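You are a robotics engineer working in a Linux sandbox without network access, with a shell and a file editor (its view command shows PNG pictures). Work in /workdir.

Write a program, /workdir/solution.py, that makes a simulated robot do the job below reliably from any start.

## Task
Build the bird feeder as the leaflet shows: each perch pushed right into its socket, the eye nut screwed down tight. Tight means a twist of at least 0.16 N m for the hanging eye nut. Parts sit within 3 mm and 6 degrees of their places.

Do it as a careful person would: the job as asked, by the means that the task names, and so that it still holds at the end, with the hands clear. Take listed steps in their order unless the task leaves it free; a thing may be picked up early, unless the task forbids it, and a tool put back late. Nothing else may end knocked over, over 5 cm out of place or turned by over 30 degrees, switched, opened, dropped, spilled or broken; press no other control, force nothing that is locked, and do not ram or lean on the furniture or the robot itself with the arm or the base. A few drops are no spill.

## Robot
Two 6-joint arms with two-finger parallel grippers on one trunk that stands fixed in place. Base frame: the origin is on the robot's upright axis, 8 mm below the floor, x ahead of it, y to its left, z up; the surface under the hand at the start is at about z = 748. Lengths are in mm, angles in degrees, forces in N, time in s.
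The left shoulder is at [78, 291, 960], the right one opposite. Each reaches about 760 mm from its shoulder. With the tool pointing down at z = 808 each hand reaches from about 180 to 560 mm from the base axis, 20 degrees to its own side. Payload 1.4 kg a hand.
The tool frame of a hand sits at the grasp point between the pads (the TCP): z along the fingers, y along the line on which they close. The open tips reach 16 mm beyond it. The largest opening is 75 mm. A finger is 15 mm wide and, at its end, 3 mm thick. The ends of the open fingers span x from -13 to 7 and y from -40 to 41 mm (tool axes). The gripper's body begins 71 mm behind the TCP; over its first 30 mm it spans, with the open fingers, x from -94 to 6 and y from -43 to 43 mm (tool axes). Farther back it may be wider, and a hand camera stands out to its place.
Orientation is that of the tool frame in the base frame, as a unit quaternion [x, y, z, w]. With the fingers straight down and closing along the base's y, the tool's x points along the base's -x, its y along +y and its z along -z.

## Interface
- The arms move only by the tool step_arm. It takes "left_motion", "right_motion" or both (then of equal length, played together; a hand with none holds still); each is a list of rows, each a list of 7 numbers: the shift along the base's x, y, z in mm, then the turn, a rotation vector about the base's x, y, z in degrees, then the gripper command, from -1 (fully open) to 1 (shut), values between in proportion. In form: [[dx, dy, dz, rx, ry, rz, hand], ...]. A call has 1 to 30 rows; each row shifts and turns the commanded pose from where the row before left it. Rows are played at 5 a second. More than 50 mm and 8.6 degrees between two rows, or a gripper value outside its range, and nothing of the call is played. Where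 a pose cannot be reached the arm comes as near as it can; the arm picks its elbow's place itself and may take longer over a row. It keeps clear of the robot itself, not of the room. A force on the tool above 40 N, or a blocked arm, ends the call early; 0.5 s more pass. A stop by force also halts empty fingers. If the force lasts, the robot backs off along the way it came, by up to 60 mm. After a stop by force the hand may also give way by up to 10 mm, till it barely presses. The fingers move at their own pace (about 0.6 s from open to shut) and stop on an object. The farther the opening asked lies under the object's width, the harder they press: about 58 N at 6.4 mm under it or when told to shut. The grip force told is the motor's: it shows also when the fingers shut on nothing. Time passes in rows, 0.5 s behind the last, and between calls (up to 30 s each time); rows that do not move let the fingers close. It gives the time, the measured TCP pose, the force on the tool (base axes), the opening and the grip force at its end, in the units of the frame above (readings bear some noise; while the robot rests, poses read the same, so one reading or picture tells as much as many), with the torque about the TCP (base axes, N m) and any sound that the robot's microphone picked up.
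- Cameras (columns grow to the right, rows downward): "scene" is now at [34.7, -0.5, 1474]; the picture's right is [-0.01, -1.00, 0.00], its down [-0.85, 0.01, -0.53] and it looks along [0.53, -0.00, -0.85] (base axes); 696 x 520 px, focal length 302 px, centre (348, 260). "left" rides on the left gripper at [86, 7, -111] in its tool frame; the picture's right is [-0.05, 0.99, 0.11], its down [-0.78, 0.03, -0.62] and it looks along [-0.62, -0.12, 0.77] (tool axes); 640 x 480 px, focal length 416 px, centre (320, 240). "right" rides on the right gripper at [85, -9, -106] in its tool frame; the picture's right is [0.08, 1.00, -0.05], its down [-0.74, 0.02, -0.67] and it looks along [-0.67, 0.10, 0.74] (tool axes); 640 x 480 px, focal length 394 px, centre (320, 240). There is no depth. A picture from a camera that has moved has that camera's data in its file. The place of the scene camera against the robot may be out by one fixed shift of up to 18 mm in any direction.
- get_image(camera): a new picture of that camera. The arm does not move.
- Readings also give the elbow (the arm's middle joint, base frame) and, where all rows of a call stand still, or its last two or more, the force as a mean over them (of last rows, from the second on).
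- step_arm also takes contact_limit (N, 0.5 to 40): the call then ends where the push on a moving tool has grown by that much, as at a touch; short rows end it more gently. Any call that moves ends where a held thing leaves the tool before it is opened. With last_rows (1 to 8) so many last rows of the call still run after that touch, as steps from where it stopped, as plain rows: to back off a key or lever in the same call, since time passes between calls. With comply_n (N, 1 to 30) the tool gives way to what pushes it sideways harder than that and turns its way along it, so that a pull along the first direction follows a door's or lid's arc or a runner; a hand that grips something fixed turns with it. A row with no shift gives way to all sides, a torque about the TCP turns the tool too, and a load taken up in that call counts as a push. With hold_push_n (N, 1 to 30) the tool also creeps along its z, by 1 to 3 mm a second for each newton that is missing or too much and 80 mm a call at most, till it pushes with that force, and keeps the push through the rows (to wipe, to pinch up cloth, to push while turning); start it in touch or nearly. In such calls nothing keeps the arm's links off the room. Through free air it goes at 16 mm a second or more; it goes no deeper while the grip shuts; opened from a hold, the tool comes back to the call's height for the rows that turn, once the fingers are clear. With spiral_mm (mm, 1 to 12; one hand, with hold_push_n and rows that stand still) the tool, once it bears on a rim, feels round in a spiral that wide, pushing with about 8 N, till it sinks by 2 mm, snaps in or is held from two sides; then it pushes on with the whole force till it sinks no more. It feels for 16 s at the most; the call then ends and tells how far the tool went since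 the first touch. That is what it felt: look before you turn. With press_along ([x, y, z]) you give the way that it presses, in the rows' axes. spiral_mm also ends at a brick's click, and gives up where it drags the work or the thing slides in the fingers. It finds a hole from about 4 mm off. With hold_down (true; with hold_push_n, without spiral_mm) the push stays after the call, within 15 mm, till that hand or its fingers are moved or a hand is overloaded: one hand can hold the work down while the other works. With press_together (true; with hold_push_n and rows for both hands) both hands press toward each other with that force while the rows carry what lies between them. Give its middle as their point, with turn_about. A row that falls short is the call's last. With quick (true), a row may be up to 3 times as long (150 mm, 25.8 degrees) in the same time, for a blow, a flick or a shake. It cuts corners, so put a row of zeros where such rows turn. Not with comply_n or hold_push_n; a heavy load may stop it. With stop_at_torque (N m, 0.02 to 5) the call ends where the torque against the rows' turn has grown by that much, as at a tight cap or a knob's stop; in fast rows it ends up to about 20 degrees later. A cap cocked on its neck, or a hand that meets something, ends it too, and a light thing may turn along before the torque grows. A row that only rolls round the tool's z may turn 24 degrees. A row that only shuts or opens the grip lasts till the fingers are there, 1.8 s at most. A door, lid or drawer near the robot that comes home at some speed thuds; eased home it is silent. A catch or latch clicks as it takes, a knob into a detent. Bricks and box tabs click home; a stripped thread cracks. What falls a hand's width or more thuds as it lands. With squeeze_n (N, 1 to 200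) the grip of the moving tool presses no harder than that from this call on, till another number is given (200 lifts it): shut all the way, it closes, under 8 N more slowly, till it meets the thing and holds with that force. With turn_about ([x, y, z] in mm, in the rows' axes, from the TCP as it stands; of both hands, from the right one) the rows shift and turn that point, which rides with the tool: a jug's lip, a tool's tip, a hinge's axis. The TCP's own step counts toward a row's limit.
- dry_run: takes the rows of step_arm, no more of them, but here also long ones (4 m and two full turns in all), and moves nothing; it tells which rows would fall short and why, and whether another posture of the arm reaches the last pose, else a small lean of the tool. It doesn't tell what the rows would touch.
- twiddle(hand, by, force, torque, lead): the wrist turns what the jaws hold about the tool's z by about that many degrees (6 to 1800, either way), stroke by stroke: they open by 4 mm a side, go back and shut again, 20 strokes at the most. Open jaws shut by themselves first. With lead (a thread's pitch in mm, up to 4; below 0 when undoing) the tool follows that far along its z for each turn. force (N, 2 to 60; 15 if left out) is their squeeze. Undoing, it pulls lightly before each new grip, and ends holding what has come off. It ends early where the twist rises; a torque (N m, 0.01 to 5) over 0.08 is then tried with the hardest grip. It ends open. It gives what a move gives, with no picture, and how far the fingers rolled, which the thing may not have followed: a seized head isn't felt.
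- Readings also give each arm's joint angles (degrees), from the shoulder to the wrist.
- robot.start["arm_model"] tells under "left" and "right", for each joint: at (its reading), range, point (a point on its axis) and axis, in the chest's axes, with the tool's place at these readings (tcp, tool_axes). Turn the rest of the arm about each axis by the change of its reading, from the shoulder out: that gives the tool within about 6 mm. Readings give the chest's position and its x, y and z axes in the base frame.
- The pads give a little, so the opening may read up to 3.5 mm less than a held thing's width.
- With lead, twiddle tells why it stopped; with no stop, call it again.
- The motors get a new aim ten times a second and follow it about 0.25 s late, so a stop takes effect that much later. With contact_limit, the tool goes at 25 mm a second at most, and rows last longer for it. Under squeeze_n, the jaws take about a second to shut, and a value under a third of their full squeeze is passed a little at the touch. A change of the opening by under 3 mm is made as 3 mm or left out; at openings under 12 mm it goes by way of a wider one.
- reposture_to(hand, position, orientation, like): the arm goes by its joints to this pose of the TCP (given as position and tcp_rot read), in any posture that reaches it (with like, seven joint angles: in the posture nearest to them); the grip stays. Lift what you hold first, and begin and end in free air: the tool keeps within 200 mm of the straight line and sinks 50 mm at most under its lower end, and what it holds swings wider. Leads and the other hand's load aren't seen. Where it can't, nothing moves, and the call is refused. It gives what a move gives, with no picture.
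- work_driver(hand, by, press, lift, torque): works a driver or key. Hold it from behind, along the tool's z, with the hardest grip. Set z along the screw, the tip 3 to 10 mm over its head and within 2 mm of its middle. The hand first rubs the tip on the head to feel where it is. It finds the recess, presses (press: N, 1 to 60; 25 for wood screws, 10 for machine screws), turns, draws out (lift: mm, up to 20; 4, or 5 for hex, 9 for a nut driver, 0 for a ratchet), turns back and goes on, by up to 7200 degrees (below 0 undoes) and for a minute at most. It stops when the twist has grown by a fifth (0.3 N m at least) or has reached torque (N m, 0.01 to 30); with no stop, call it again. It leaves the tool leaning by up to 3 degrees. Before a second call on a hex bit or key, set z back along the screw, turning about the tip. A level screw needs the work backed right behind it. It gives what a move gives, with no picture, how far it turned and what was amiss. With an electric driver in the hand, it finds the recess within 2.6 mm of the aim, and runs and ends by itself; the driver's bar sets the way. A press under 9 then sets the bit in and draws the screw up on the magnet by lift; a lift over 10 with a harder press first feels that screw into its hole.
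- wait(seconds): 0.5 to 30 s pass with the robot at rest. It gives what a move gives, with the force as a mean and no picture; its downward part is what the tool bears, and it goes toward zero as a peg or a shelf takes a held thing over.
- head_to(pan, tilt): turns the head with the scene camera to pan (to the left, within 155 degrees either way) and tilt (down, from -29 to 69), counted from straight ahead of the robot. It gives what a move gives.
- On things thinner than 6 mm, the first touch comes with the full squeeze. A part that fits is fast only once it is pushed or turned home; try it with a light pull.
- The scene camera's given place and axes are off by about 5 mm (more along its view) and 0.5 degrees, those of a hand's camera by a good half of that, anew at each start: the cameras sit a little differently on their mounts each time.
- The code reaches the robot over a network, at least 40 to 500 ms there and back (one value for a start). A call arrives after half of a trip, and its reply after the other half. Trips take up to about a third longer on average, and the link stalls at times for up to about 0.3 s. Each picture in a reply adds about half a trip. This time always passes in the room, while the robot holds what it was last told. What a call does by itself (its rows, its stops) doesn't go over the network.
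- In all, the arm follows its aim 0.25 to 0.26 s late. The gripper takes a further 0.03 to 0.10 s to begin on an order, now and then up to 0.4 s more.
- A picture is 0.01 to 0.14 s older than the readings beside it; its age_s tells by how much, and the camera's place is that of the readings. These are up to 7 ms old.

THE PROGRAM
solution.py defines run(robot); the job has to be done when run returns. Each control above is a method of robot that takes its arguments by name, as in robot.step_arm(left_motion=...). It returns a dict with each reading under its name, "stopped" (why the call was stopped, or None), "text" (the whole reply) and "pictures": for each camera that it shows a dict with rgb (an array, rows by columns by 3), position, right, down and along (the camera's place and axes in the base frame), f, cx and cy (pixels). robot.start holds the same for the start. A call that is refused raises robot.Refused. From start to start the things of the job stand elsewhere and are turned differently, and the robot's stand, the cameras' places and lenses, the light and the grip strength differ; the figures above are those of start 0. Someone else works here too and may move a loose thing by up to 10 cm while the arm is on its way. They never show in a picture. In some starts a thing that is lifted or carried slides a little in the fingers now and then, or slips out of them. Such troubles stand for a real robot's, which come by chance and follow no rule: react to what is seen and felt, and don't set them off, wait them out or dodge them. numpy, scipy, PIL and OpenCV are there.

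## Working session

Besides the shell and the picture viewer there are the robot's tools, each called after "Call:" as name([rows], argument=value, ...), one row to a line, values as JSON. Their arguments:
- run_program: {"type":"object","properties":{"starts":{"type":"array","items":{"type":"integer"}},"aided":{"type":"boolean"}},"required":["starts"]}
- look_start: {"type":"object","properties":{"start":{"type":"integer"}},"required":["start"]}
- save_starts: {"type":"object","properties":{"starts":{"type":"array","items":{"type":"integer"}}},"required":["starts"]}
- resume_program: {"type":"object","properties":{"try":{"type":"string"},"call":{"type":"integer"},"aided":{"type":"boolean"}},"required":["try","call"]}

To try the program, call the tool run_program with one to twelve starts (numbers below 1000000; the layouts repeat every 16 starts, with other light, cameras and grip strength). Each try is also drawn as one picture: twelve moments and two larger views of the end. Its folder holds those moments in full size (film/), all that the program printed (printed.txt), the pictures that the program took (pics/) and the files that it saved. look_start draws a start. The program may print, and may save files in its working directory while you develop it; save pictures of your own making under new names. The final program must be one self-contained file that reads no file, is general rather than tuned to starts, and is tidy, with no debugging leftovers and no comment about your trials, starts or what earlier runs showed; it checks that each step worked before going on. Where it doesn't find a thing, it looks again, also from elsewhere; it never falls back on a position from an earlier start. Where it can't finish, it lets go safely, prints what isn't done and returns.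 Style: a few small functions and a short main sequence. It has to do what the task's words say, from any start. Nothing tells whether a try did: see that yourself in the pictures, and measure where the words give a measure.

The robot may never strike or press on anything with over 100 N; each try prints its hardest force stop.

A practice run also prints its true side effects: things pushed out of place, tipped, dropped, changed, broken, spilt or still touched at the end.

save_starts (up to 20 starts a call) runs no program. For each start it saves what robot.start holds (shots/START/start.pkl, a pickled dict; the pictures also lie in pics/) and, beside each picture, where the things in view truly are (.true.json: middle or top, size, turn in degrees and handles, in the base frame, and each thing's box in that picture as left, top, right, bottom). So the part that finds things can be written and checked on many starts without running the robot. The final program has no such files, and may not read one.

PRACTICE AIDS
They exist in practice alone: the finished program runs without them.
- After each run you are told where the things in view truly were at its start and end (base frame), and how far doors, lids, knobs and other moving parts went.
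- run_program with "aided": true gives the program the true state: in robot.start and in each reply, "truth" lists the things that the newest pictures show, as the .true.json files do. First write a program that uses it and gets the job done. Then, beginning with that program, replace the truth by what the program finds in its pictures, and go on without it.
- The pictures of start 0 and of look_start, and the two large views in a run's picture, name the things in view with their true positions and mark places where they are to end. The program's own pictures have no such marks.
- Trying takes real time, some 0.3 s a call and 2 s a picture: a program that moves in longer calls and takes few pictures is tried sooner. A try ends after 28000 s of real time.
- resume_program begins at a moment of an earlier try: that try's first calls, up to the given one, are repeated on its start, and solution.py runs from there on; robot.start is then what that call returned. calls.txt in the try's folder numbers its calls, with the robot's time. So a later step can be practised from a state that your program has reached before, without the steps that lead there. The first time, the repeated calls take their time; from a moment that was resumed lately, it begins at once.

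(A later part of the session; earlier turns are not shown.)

```bash
cd /workdir; cat src/e_vision.py src/f_world.py
```

```text
# ---------------------------------------------------------------- fitting parts to pictures

def sample(image, pixels):
    pixels = pixels.astype(np.float32)
    return cv2.remap(image, pixels[..., 0], pixels[..., 1], cv2.INTER_LINEAR, borderMode=cv2.BORDER_REPLICATE)


class View:
    """A picture, the camera that took it, and where the robot blocks the sight."""

    def __init__(self, world, picture, camera):
        self.world, self.camera, self.rgb = world, camera, picture["rgb"]
        self.focal, self.centre = picture["f"], np.array([picture["cx"], picture["cy"]]) - 0.5
        red, green, blue = cv2.split(cv2.GaussianBlur(self.rgb.astype(np.float32), (0, 0), 0.7))
        self.colour = np.dstack([0.6 * green, 1.5 * (green - red), green - blue])
        self.robot_depth = self.draw_robot()

    def project(self, local):
        return local[..., :2] / np.maximum(local[..., 2:], 1) * self.focal + self.centre

    def draw_robot(self):
        depth = np.full(self.rgb.shape[:2], np.inf, np.float32)
        eye, outlines = inv(self.camera.pose()), []
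        for arm in self.world.arms:
            pieces = arm.pieces(arm.joints, arm.opening)
            for hull, frame in pieces[:5] if arm.camera is self.camera else pieces:
                corners = apply(eye @ frame, hull.corners)
                if corners[:, 2].max() > 20:
                    outlines.append((corners[:, 2].min(), self.project(corners).clip(-3000, 3000)))
        for near, pixels in sorted(outlines, key=lambda outline: -outline[0]):
            cv2.fillConvexPoly(depth, cv2.convexHull(pixels.astype(np.int32)), float(near))
        return cv2.erode(depth, np.ones((9, 9), np.uint8))

    def edges(self, part):
        """The rows of the part's edges that should show in this picture."""
        camera, shape = self.camera.pose(), part.shape()
        eye = apply(inv(shape), origin(camera))
        step = np.clip(4 * norm(eye - CLOUDS[part.kind], axis=1).min() / self.focal, 1.2, 5)
        rows = np.vstack([solid.edges(eye, step) for solid in SHAPES[part.kind]])
        local = apply(inv(camera) @ shape, rows[:, :3])
        pixels = self.project(local)
        keep = (local[:, 2] > 40) & (pixels > 4).all(1) & (pixels < np.array(self.rgb.shape[1::-1]) - 5).all(1)
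        if not (part.kind == "perch" and part.parent is self.camera.parent):
            keep[keep] = self.robot_depth[tuple(pixels[keep, ::-1].astype(int).T)] > local[keep, 2]
        for other in self.world.parts:
            if keep.any() and (other.kind != "tube" or other is part):
                back = inv(other.shape())
                for solid in SHAPES[other.kind]:
                    keep[keep] = ~solid.hides(apply(back @ shape, rows[keep, :3]), apply(back, origin(camera)))
        return rows[keep]

    def outline(self, part, rows):
        """Pixels, outward normals and pixel motion (per shift, turn and growth of the part) of edge rows."""
        shape = inv(self.camera.pose()) @ part.shape()
        local, scale = apply(shape, rows[:, :3]), self.world.scale
        optics = np.concatenate([np.tile(np.eye(2), (len(rows), 1, 1)), -(local[:, :2] / local[:, 2:])[..., None]], 2)
        moves = optics * self.focal / local[:, 2, None, None] @ shape[:3, :3]
        tangents, outward = (np.einsum("nij,nj->ni", moves, rows[:, k:k + 3]) for k in (3, 6))
        normals = unit(tangents[:, ::-1] * (1, -1))
        normals *= np.where((normals * outward).sum(1, keepdims=True) < 0, -1, 1)
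        motion = [moves / scale, np.cross(rows[:, None, :3], moves) * RAD, moves @ rows[:, :3, None] / scale]
        return self.project(local), normals, np.concatenate(motion, 2)

    def profiles(self, pixels, normals, reach):
        """Edge strength along each normal, at half-pixel steps from -reach to reach."""
        steps = np.arange(-reach - 0.5, reach + 0.6, 0.5)
        line = pixels[:, None] + steps[:, None] * normals[:, None]
        sideways = normals[:, None, ::-1] * (1, -1)
        colours = np.mean([sample(self.colour, line + offset * sideways) for offset in (-1.5, 0, 1.5)], 0)
        brightness = cv2.blur(colours[..., 0], (17, 1)) / 0.6 + 15
        return norm(colours[:, 2:] - colours[:, :-2], axis=2) / brightness[:, 1:-1]

    def match(self, pixels, normals, reach):
        """The offset to the best edge near each pixel, and the trust in it."""
        strength = self.profiles(pixels, normals, reach + 1)
        steps = np.arange(-reach - 0.5, reach + 0.6, 0.5)
        before, middle, after = strength[:, :-2], strength[:, 1:-1], strength[:, 2:]
        peaks = ((middle >= before) & (middle > after)) * middle
        best = np.arange(len(pixels)), (np.minimum(peaks, 0.12) * np.exp(-(steps / reach) ** 2)).argmax(1)
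        bend = np.minimum(before - 2 * middle + after, -1e-9)[best]
        offsets = steps[best[1]] + np.clip(0.25 * (before - after)[best] / bend, -0.5, 0.5)
        return offsets, np.clip(peaks[best] / 0.04 - 0.4, 0, 1)

    def contrast(self, pixels, normals, width):
        """How evenly the inside of each outline differs in colour from its outside."""
        free = np.isinf(self.robot_depth).astype(np.float32)[..., None]
        tones = np.log(self.rgb.astype(np.float32) + 12)
        tones = np.dstack([tones - 0.7 * tones.mean(2, keepdims=True), free]) * free
        size = int(width) * 2 + 1
        blurred = cv2.blur(tones, (size, size))
        inner, outer = (sample(blurred, pixels + side * width * normals) for side in (-1, 1))
        steps = inner[..., :3] * outer[..., 3:] - outer[..., :3] * inner[..., 3:]
        return norm((steps / (norm(steps, axis=-1, keepdims=True) + 0.2)).mean(1), axis=-1)


def relative_jacobian(view, part):
    """How shift, turn and growth of a part against a camera depend on the belief."""
    motion = inv(adjoint(part.pose())) @ (part.jacobian() - view.camera.jacobian())
    return np.vstack([motion, np.eye(motion.shape[1])[view.world.growth]])


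def search(view, part, rows, jacobian):
    """Tries poses all over the part's uncertainty and moves the mean to the one that fits best."""
    belief, rng = view.world.belief, view.world.rng
    values, vectors = np.linalg.eigh(jacobian @ belief.cov @ jacobian.T)
    root = vectors * np.sqrt(np.maximum(values, 0))
    pixels, normals, motion = view.outline(part, rows[::len(rows) // 150 + 1])
    motion = motion @ root
    across = np.einsum("ni,nij->nj", normals, motion)
    stiffness, axes = np.linalg.eigh(across.T @ across / len(across))
    spread = np.sqrt(np.maximum(stiffness, 1e-9))
    best, blur = np.zeros(7), 1.3 * spread.max()
    while blur > 0.8:
        steps = (rng.normal(size=(900, 7)) * np.minimum(1.3, blur / spread)) @ axes.T
        tries = best + np.vstack([np.zeros(7), steps])
        if blur > 9 and part.kind != "perch" and np.ptp(pixels, axis=0).min() > 25:
            rim = rows[::len(rows) // 150 + 1, 9] > 0
            shifted = pixels[rim] + np.einsum("nij,kj->kni", motion[rim], tries)
            scores = view.contrast(shifted, normals[rim], blur / 4)
        else:
            reach = int(3 * blur + 2)
            strength = np.minimum(view.profiles(pixels + motion @ best, normals, reach), 0.1) * 10
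            strength = cv2.GaussianBlur(strength.astype(np.float32), (0, 1), max(blur / 3, 0.8))
            columns = np.rint(2 * ((tries - best) @ across.T + reach)).astype(int).clip(0, 4 * reach)
            scores = strength[np.arange(len(pixels)), columns].mean(1)
        best = tries[(scores * (1 - 0.006 * (tries ** 2).sum(1))).argmax()]
        blur /= 2
    belief.mean = belief.mean + belief.cov @ jacobian.T @ np.linalg.pinv(root, 1e-5).T @ best


def refine(view, part, rows, jacobian, prior):
    """Pulls the part's edges onto the picture's. Gives the information gained and the share that fits."""
    belief = view.world.belief
    for reach in (3, 2, 2, 2):
        pixels, normals, motion = view.outline(part, rows)
        offsets, trust = view.match(pixels, normals, reach)
        weights = trust / (1 + (offsets / (0.3 * reach)) ** 2)
        weights *= 6 * min(1, 25 / (weights.sum() + 1e-9))
        slopes = np.c_[np.einsum("ni,nij->nj", normals, motion), rows[:, 9]]
        information, pull = slopes.T @ (slopes * weights[:, None]), slopes.T @ (weights * offsets)
        swelling = information[:7, 7] / (information[7, 7] + 10)
        information, pull = information[:7, :7] - np.outer(swelling, information[7, :7]), pull[:7] - swelling * pull[7]
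        belief.mean = prior + belief.gain(jacobian, information) @ (pull + information @ jacobian @ (belief.mean - prior))
    return information, np.average((abs(offsets) < 1) * trust, weights=(1 + 2 * rows[:, 9]) * (0.5 + trust))


def fit(view, part):
    """Updates the belief from one part in one picture. None: out of sight; False: not where expected."""
    belief, prior = view.world.belief, view.world.belief.mean
    rows = view.edges(part)
    if rows[:, 9].sum() < 20:
        return None
    jacobian = relative_jacobian(view, part)
    search(view, part, rows, jacobian)
    rows = view.edges(part)
    if rows[:, 9].sum() >= 20:
        information, share = refine(view, part, rows, jacobian, prior)
        step = jacobian @ (belief.mean - prior)
        surprise = step @ np.linalg.pinv(jacobian @ belief.cov @ jacobian.T, 1e-10) @ step
        trace(view, part, rows, share, surprise)
        if share > 0.5 and surprise < 40:
            belief.tighten(jacobian, information)
            return True
    belief.mean = prior
    return False


# ---------------------------------------------------------------- the robot in its room

FLAT = np.array([1, 1, 0, 0, 0, 0])


class World:
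    """The robot's controls together with all that is known about the room."""

    def __init__(self, robot):
        self.robot, self.belief, self.rng = robot, Belief(), np.random.default_rng(0)
        self.growth = self.belief.add([0.04])[0]
        self.table = Frame(self.belief, None, slide(Z, 745), (0, 0, 7, 0, 0, 0))
        self.arms = [Arm(self.belief, name, robot.start) for name in ("left", "right")]
        self.head = Frame(self.belief, None, camera_pose(robot.start["pictures"]["scene"]), (10, 10, 12, 0.6, 0.6, 0.6))
        self.parts, self.fixtures = [], PLATFORM

    @property
    def scale(self):
        return 1 + self.belief.mean[self.growth]

    @property
    def level(self):
        return origin(self.table.pose())[2]

    def other(self, arm):
        return self.arms[arm is self.arms[0]]

    def all(self, kind):
        return [part for part in self.parts if part.kind == kind]

    def call(self, control, **arguments):
        reply = getattr(self.robot, control)(**arguments)
        for arm in self.arms:
            arm.follow(arm.reading(reply))
            arm.opening = max(reply[arm.name + "_grip_width"], 0)
        return reply

    def view(self, arm=None):
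        """A new picture from a hand's camera, or from the head's."""
        name = arm.name if arm else "scene"
        picture = self.robot.get_image(camera=name)["pictures"][name]
        if arm:
            arm.follow(camera_pose(picture) @ inv(arm.camera_mount))
        return View(self, picture, arm.camera if arm else self.head)


def look(world, arm, parts=None):
    """Fits the parts, by default all, to a new picture and tells for each whether it was found."""
    view = world.view(arm)
    return {part: fit(view, part) for part in (world.parts if parts is None else parts)}
```

```bash
cd /workdir; cat src/g_motion.py src/h_handling.py src/i_stack.py
```

```text
# ---------------------------------------------------------------- moving

def obstacles(world, arm, ignore=()):
    """Points on everything that an arm has to keep clear of."""
    other = world.other(arm)
    clouds = [part.cloud() for part in world.parts if part is not arm.load and part not in ignore]
    if other not in ignore:
        clouds += [apply(frame, hull.cloud) for hull, frame in other.pieces(other.joints, other.opening)]
    return np.vstack(clouds + [world.fixtures])


def clearance(world, arm, joints, points, opening=None, loaded=True):
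    """The least distance of an arm from the points and the table, for each row of joint angles."""
    pieces = arm.pieces(joints, arm.opening if opening is None else opening)
    if arm.load and loaded:
        pieces.append((LOADS[arm.load.kind], pieces[4][1] @ arm.load.local()))
    gaps = [np.minimum(hull.distance(frames, points), apply(frames, hull.corners)[..., 2].min(1) - world.level)
            for hull, frames in pieces]
    return np.min(gaps, 0)


def joint_line(start, goal, step=2.5):
    return np.linspace(start, goal, int(abs((goal - start) * (1, 1, 1, 0.6, 0.5, 0.4)).max() / step) + 2)


def find_path(world, arm, goal, margin=25):
    """Joint waypoints to the goal that keep a margin, as far as both ends allow it."""
    points, ends = obstacles(world, arm), np.array([arm.joints, goal])
    tight = np.minimum(clearance(world, arm, ends, points) - 3, margin)

    def free(start, end):
        line = joint_line(start, end)
        needed = np.minimum((tight + 0.8 * abs(line[:, None] - ends).max(2)).min(1), margin)
        return (clearance(world, arm, line, points) >= needed).all()

    if free(*ends):
        return [arm.joints, goal]
    trees = [[[end]] for end in ends]
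    for attempt in range(400):
        near, far = trees[attempt % 2], trees[1 - attempt % 2]
        route = near[world.rng.integers(len(near))] if attempt > 20 else near[0]
        lean = np.array([0, -12, 0, 0, 0, 0]) + 0.2 * (far[0][0] - route[-1])
        via = np.clip(route[-1] + lean + world.rng.normal(size=6) * (10, 12, 15, 15, 12, 12), *JOINT_LIMITS)
        if free(route[-1], via):
            near.append(route + [via])
            for rest in sorted(far, key=lambda rest: norm(rest[-1] - via))[:2]:
                if free(via, rest[-1]):
                    path = near[-1] + rest[::-1]
                    for i in range(len(path) - 2, 0, -1):
                        if free(path[i - 1], path[i + 1]):
                            del path[i]
                    return path[::-1] if attempt % 2 else path
    raise Trouble(f"no free way for the {arm.name} arm")


def rows_for(arm, commands):
    """Rows for step_arm that lead the arm's aim through these joint commands."""
    aims = np.concatenate([[arm.aim], link_frames(arm.mount, commands)[-1]])
    return np.c_[difference(aims[1:], aims[:-1]), np.full(len(commands), 1 - 2 * arm.grip / WIDE_OPEN)]


def play(world, commands, **options):
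    """Plays rows of joint commands, for one arm or for both, and tells whether all were played."""
    rows = np.array([rows_for(arm, joints) for arm, joints in commands.items()])
    splits = np.maximum(norm(rows[..., :3], axis=2) / 49, norm(rows[..., 3:6], axis=2) / 8.5).max(0).astype(int) + 1
    rows[..., :6] /= splits[:, None]
    rows = np.repeat(rows, splits, 1)
    for first in range(0, rows.shape[1], 30):
        motions = {arm.name + "_motion": own[first:first + 30].tolist() for arm, own in zip(commands, rows)}
        reply = world.call("step_arm", **motions, **options)
        if reply["stopped"] or "out of reach" in reply["text"]:
            note("STOPPED", reply["text"])
            for arm in commands:
                arm.aim = arm.reading(reply)
                arm.lag.fade(arm.lag.local, 2 * Lag.LOCAL, 0)
            return False
    for arm, joints in commands.items():
        arm.aim = link_frames(arm.mount, joints[-1])[-1]
    return True


def paced(arm, line, pace, turn):
    """Thins a dense line of joint angles out to rows of at most that shift and turn, which start and end gently."""
    tools = link_frames(arm.mount, line)[-1]
    steps = difference(tools[1:], tools[:-1])
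    progress = np.r_[0, np.cumsum(np.maximum(norm(steps[:, :3], axis=1) / pace, norm(steps[:, 3:], axis=1) / turn))]
    count = int(progress[-1] + 2)
    speeds = np.minimum(np.minimum(np.arange(count), np.arange(count)[::-1]) + 1, 2)
    where = np.cumsum(speeds) / speeds.sum() * progress[-1]
    return np.transpose([np.interp(where, progress, angles) for angles in line.T])


def follow(world, arm, legs, noise=None, force=0):
    """Leads the joints along legs of rows, ahead of them by their lag. With noise given, the lag is learnt anew."""
    starts = [arm.joints] + [leg[-1] for leg in legs]
    sides = [np.clip((leg[-1] - start) / 0.15, -1, 1) for leg, start in zip(legs, starts)]
    commands = np.vstack([leg + arm.lag.predict(leg, side) + yielding(leg, force) for leg, side in zip(legs, sides)])
    played = play(world, {arm: commands})
    if played and noise:
        slid = abs(starts[-1] - starts[-2]) > 0.3
        arm.lag.learn(arm.joints, sides[-1], commands[-1] - arm.joints, np.where(slid, noise, 50))
    return played


def travel(world, arm, goal):
    """Goes through free air to these joint angles."""
    path = find_path(world, arm, goal)
    legs = [paced(arm, joint_line(start, end), 40, 8) for start, end in zip(path, path[1:])]
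    if not follow(world, arm, legs, 2):
        raise Trouble(f"the {arm.name} arm was stopped on its way")


def glide(world, arm, *tools, pace=12, free=True, force=0):
    """Goes straight through true tool poses, at one pace (mm a row) or at one for each. free: nothing is touched."""
    start, joints, legs = arm.pose(), arm.joints, []
    for tool, step in zip(tools, np.broadcast_to(pace, len(tools))):
        way = difference(tool, start)
        shares = np.linspace(0, 1, int(norm(way) / 30) + 2)[1:, None]
        line = np.vstack([joints, arm.solve(nudged(np.array([start] * len(shares)), shares * way))[0]])
        rows = paced(arm, line, step, 5)
        legs += np.array_split(rows, min(len(shares), len(rows)))
        start, joints = tool, line[-1]
    return follow(world, arm, legs, free, force)


def jog(world, arm, step, rows=2, free=True):
    """Turns some joints by a small step, while the others stay stuck by their friction."""
    step = step + (arm.slack + BACKLASH * np.sign(step)) * (step != 0)
    return follow(world, arm, [arm.joints + np.outer(np.arange(1, rows + 1) / rows, step)], free)


def set_jaws(world, arm, opening, **options):
    arm.grip = opening
    play(world, {arm: joint_angles(arm.mount, np.array([arm.aim] * 2))[0]}, **options)


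SIGHT = 24
PARKED = np.array([40, -25, 115, 55, 0, 0])


def viewpoints(world, arm, target, distances, elevations, points, margin=25):
    """Free joint angles from which the hand's camera sees the target, with their headings and elevations."""
    heading, distance, elevation = grid(np.arange(-130, 131, 10), distances, elevations)
    sight = spin(Y, -SIGHT)[:3, 2]
    tools = pose(target) @ aimed(heading, 90 - SIGHT - elevation) @ slide(sight, -distance) @ pose(-origin(arm.camera_mount))
    joints, room = arm.solve(tools)
    keep = room > 5
    if keep.any():
        keep[keep] = clearance(world, arm, joints[keep], points, WIDE_OPEN) > margin
    return joints[keep], heading[keep], distance[keep], elevation[keep]


def body_cloud(arm, tools):
    """Points on the arm for each of the tool poses."""
    pieces = arm.pieces(arm.solve(np.array(tools))[0], WIDE_OPEN)
    return thinned(np.vstack([apply(frames, hull.cloud).reshape(-1, 3) for hull, frames in pieces]), 20)


def ease(world, arm, stages, points, opening, loaded=False):
    """How roomy each candidate is through all its stages (tool poses): above zero it can be done."""
    joints, room = zip(*(arm.solve(tools) for tools in stages))
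    score = np.minimum(np.min(room, 0) - 3, 12)
    for stage in joints:
        good = score > 0
        if good.any():
            score[good] = np.minimum(score[good], clearance(world, arm, stage[good], points, opening, loaded))
    return score + 0.02 * np.minimum(np.min(room, 0), 40) * (score > 0)


def in_sight(eyes, target, points):
    """Which of the eyes see the target past all the points."""
    rays = unit(eyes - target)[:, None] * np.arange(14, 170, 5)[:, None]
    return cKDTree(points).query(target + rays, distance_upper_bound=6.5)[0].min(1) > 6.5


def stand_by(world, arm, target, plans):
    """Takes the idle arm out of the way of the other's planned poses, to where it sees the target from the side."""
    worker, parts = world.other(arm), obstacles(world, arm, [world.other(arm)])
    points = np.vstack([obstacles(world, arm), body_cloud(worker, plans)])
    joints, heading, distance, elevation = viewpoints(world, arm, target, (190, 240, 300, 390), (5, 20, 35), points)
    if len(joints):
        eyes = origin(arm.links(joints)[-1] @ arm.camera_mount)
        across = abs(np.sin((heading - azimuth(plans[-1][:3, 2])) * RAD))
        scores = across / distance * (1 - abs(elevation - 15) / 200) * (0.1 + in_sight(eyes, target, parts))
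        for i in np.argsort(-scores)[:3]:
            try:
                note("stand by", heading[i], distance[i], elevation[i], scores[i] * 200)
                return travel(world, arm, joints[i])
            except Trouble:
                continue
    travel(world, arm, PARKED * (1 if arm.name == "left" else -1, 1, 1, 1, 1, 1))


# ---------------------------------------------------------------- taking and placing parts

TIP = np.array([5, 0, 16])
HEADINGS, PITCHES = np.arange(-180, 180, 10), np.array([35, 42, 48, 52, 55, 58, 62])
# For upright parts: height of the fingertips, how far they reach past the axis, width between the jaws.
GRIPS = {"cone": (20.5, 6, 15), "ring": (30, 9, 58), "tube": (28, 9, 58), "lid": (13.5, 5, 18), "roof": (23, 6, 23)}
IN_HAND = (2, 2, 2, 3, 3, 3)
NUDGE = (1.5, 1.5, 0, 0, 0, 0)


def backed(tools, length):
    return tools @ slide(Z, -length)


def raised(tools, height):
    return slide(Z, height) @ tools


def upright_grips(world, kind, heading, pitch):
    """Tool poses in the frame of an upright part."""
    height, beyond, _ = GRIPS[kind]
    return spin(Z, heading) @ pose((beyond, 0, height * world.scale)) @ aimed(0, pitch) @ pose(-TIP)


def open_width(part):
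    return min(GRIPS[part.kind][2] + 20, WIDE_OPEN)


def grasp(world, arm, part, grip, opening, squeeze):
    """Takes hold of a part; grip is the tool's pose in the part's frame."""
    def goal():
        return part.pose() @ grip

    arm.grip = opening
    travel(world, arm, arm.solve(backed(goal(), 70))[0])
    look(world, arm)
    glide(world, arm, backed(goal(), 25))
    look(world, arm, [part])
    glide(world, arm, goal(), pace=6)
    note("grasp err", difference(goal(), arm.pose()))
    set_jaws(world, arm, 0, squeeze_n=squeeze)
    note("grip", arm.opening, difference(goal(), arm.pose()))
    part.put(arm, part.pose(), IN_HAND)
    arm.load = part


def lift(world, arm, height=45):
    glide(world, arm, raised(arm.pose(), height))
    found = look(world, arm, [arm.load])
    note("in hand", found[arm.load], difference(arm.load.pose(), arm.pose() @ arm.load.nominal))


def release(world, arm, opening, parent, place, spread):
    """Lets go of the load, which is then at about this place, and backs away."""
    set_jaws(world, arm, opening)
    arm.load.put(parent, place, spread)
    arm.load = None
    glide(world, arm, backed(arm.pose(), 70))


def watch(world, arm, parts):
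    """Looks at the work with both hands."""
    arm.load.loosen(np.array(IN_HAND) / 5)
    return [look(world, eye, parts) for eye in (arm, world.other(arm))]


def line_up(world, arm, place, lead, way, tolerance, parts):
    """Hovers until one joint alone would bring the load's lead point to where it is at place().

    Slowly moving joints stick and jump. So only the wrist corrects, and only one joint makes the last
    stretch. Gives that joint's step for each mm along way, and the gap that is left."""
    fresh = False
    for attempt in range(24):
        point = apply(arm.load.pose(), lead)
        speeds, miss = levers(arm.links(arm.joints), point) * RAD, apply(place(), lead) - point
        joint = abs(unit(speeds[:3]) @ way).argmax()
        course, gap = speeds[joint] / (speeds[joint] @ way), miss @ way
        aside = np.eye(3) - np.outer(course, way)
        note("line up", joint, "gap", gap, aside @ miss, fresh)
        if norm(aside @ miss) > 5 or not 2.5 < gap < 11:
            glide(world, arm, slide(course, -7) @ place() @ inv(arm.load.local()), pace=6)
            fresh = False
        elif norm(aside @ miss) > tolerance * (1 + attempt / 24):
            step = np.linalg.lstsq(np.vstack([aside @ speeds[3:].T, 0.4 * np.eye(3)]), np.r_[aside @ miss, 0, 0, 0])[0]
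            moving = abs(step) >= min(0.15, abs(step).max())
            jog(world, arm, np.r_[0, 0, 0, moving * np.sign(step) * np.maximum(abs(step), 0.2)])
            fresh = False
        elif fresh:
            return np.eye(6)[joint] / (speeds[joint] @ way), gap
        else:
            watch(world, arm, parts)
            fresh = True
    raise Trouble(f"the {arm.load.kind} could not be lined up")


# ---------------------------------------------------------------- the stack on the rod

# The parts in the leaflet's order with the height of their foot, and where narrow bores begin over the foot.
SEATS = [("base", 0), ("cone", 3.9), ("ring", 4.7), ("tube", 55.9), ("ring", 99.3), ("tube", 150.5),
         ("lid", 192.8), ("roof", 199.3)]
BORES = {"cone": 0, "lid": 0, "roof": 19.9}


def seat_height(world, kind):
    return SEATS[len(world.stack)][1] * world.scale


def on_rod(world, height, yaw):
    return pose(origin(world.stack[0].pose()) + height * Z, np.multiply.outer(yaw, Z))


def rod_stages(world, kind, yaw, grips):
    """Tool poses that bring a part from over the rod down to its seat."""
    heights = np.linspace(ROD_TOP * world.scale + 28 - BORES.get(kind, 0), seat_height(world, kind), 4)
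    stages = [on_rod(world, height, yaw) @ grips for height in heights]
    return stages + [backed(stages[-1], 70)]


def plan_stacking(world, part, yaw):
    """The best arm, grip and final yaw for taking a part straight to the rod."""
    heading, pitch = grid(HEADINGS, PITCHES)
    grips = upright_grips(world, part.kind, heading, pitch)
    tools, best = part.pose() @ grips, (0, None, None, None)
    for arm in world.arms:
        points = obstacles(world, arm, [part, world.other(arm)])
        taking = ease(world, arm, [tools, backed(tools, 70), raised(tools, 45)], points, open_width(part))
        placing = ease(world, arm, rod_stages(world, part.kind, yaw, grips), points, open_width(part))
        if part.kind == "ring":
            taking[abs(wrap(heading, 180)) > 60] = -1
        taking, placing = (score.reshape(len(HEADINGS), -1) for score in (taking, placing))
        for shift in (0, len(HEADINGS) // 2) if part.kind == "ring" else range(len(HEADINGS)):
            placed = np.roll(placing, -shift, 0)
            score = (np.minimum(taking, placed) + 0.1 * (taking + placed) * (np.minimum(taking, placed) > 0)).ravel()
            if score.max() > best[0]:
                best = score.max(), arm, grips[score.argmax()], yaw + 10 * shift
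    return best


def stack(world, part, yaw):
    base, below = world.stack[0], world.stack[-1]
    score, arm, grip, yaw = plan_stacking(world, part, yaw)
    note("plan", part.kind, score, arm.name, yaw, azimuth((part.pose() @ grip)[:3, 2]), np.arccos(-grip[2, 2]) / RAD)
    seat, bore = seat_height(world, part.kind), BORES.get(part.kind)
    stages = rod_stages(world, part.kind, yaw, grip)
    focus = base.point(0, 0, ROD_TOP - 10) if part.kind in BORES else origin(on_rod(world, seat + 15, 0))
    stand_by(world, world.other(arm), focus, [part.pose() @ grip, backed(part.pose() @ grip, 70)] + stages)
    grasp(world, arm, part, grip, open_width(part), 25)
    lift(world, arm)
    travel(world, arm, arm.solve(rod_stages(world, part.kind, yaw, inv(part.local()))[0])[0])
    if part.kind in BORES:
        line_up(world, arm, lambda: on_rod(world, (ROD_TOP - bore) * world.scale + 5, yaw), bore * Z, -Z, 0.55, [base, part])
        glide(world, arm, on_rod(world, (ROD_TOP - bore) * world.scale - 8, yaw) @ inv(part.local()), pace=2)
        base.loosen(np.array(NUDGE) / 2)
        watch(world, arm, [base, part])
        note("threaded", origin(part.pose()) - base.point(0, 0, ROD_TOP - bore), world.robot.last[arm.name + "_contact_force"])
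    else:
        glide(world, arm, on_rod(world, seat + 45, yaw) @ inv(part.local()), pace=15)
        line_up(world, arm, lambda: on_rod(world, seat + 12, yaw), 0 * Z, -Z, 0.9, [base, below, part])
    for dz in (6, 0, -3):
        glide(world, arm, on_rod(world, seat + dz, yaw) @ inv(part.local()), pace=8 if dz > 0 else 2)
        base.loosen(np.array(NUDGE) / 2); part.loosen((.5,.5,1.5,1,1,1))
        watch(world, arm, [base, below, part])
        note("seat", dz, origin(part.pose()) - origin(on_rod(world, seat, 0)), part.pose()[:3, 2], world.robot.last[arm.name + "_contact_force"], world.robot.last["text"][-80:])
    release(world, arm, open_width(part), base, on_rod(world, seat, yaw), (0.3, 0.3, 2, 1, 1, 3))
    base.loosen(NUDGE)
    world.stack.append(part)
    look(world, arm, world.stack), look(world, world.other(arm), world.stack)
    note("placed", difference(part.pose(), on_rod(world, seat, yaw)))
```

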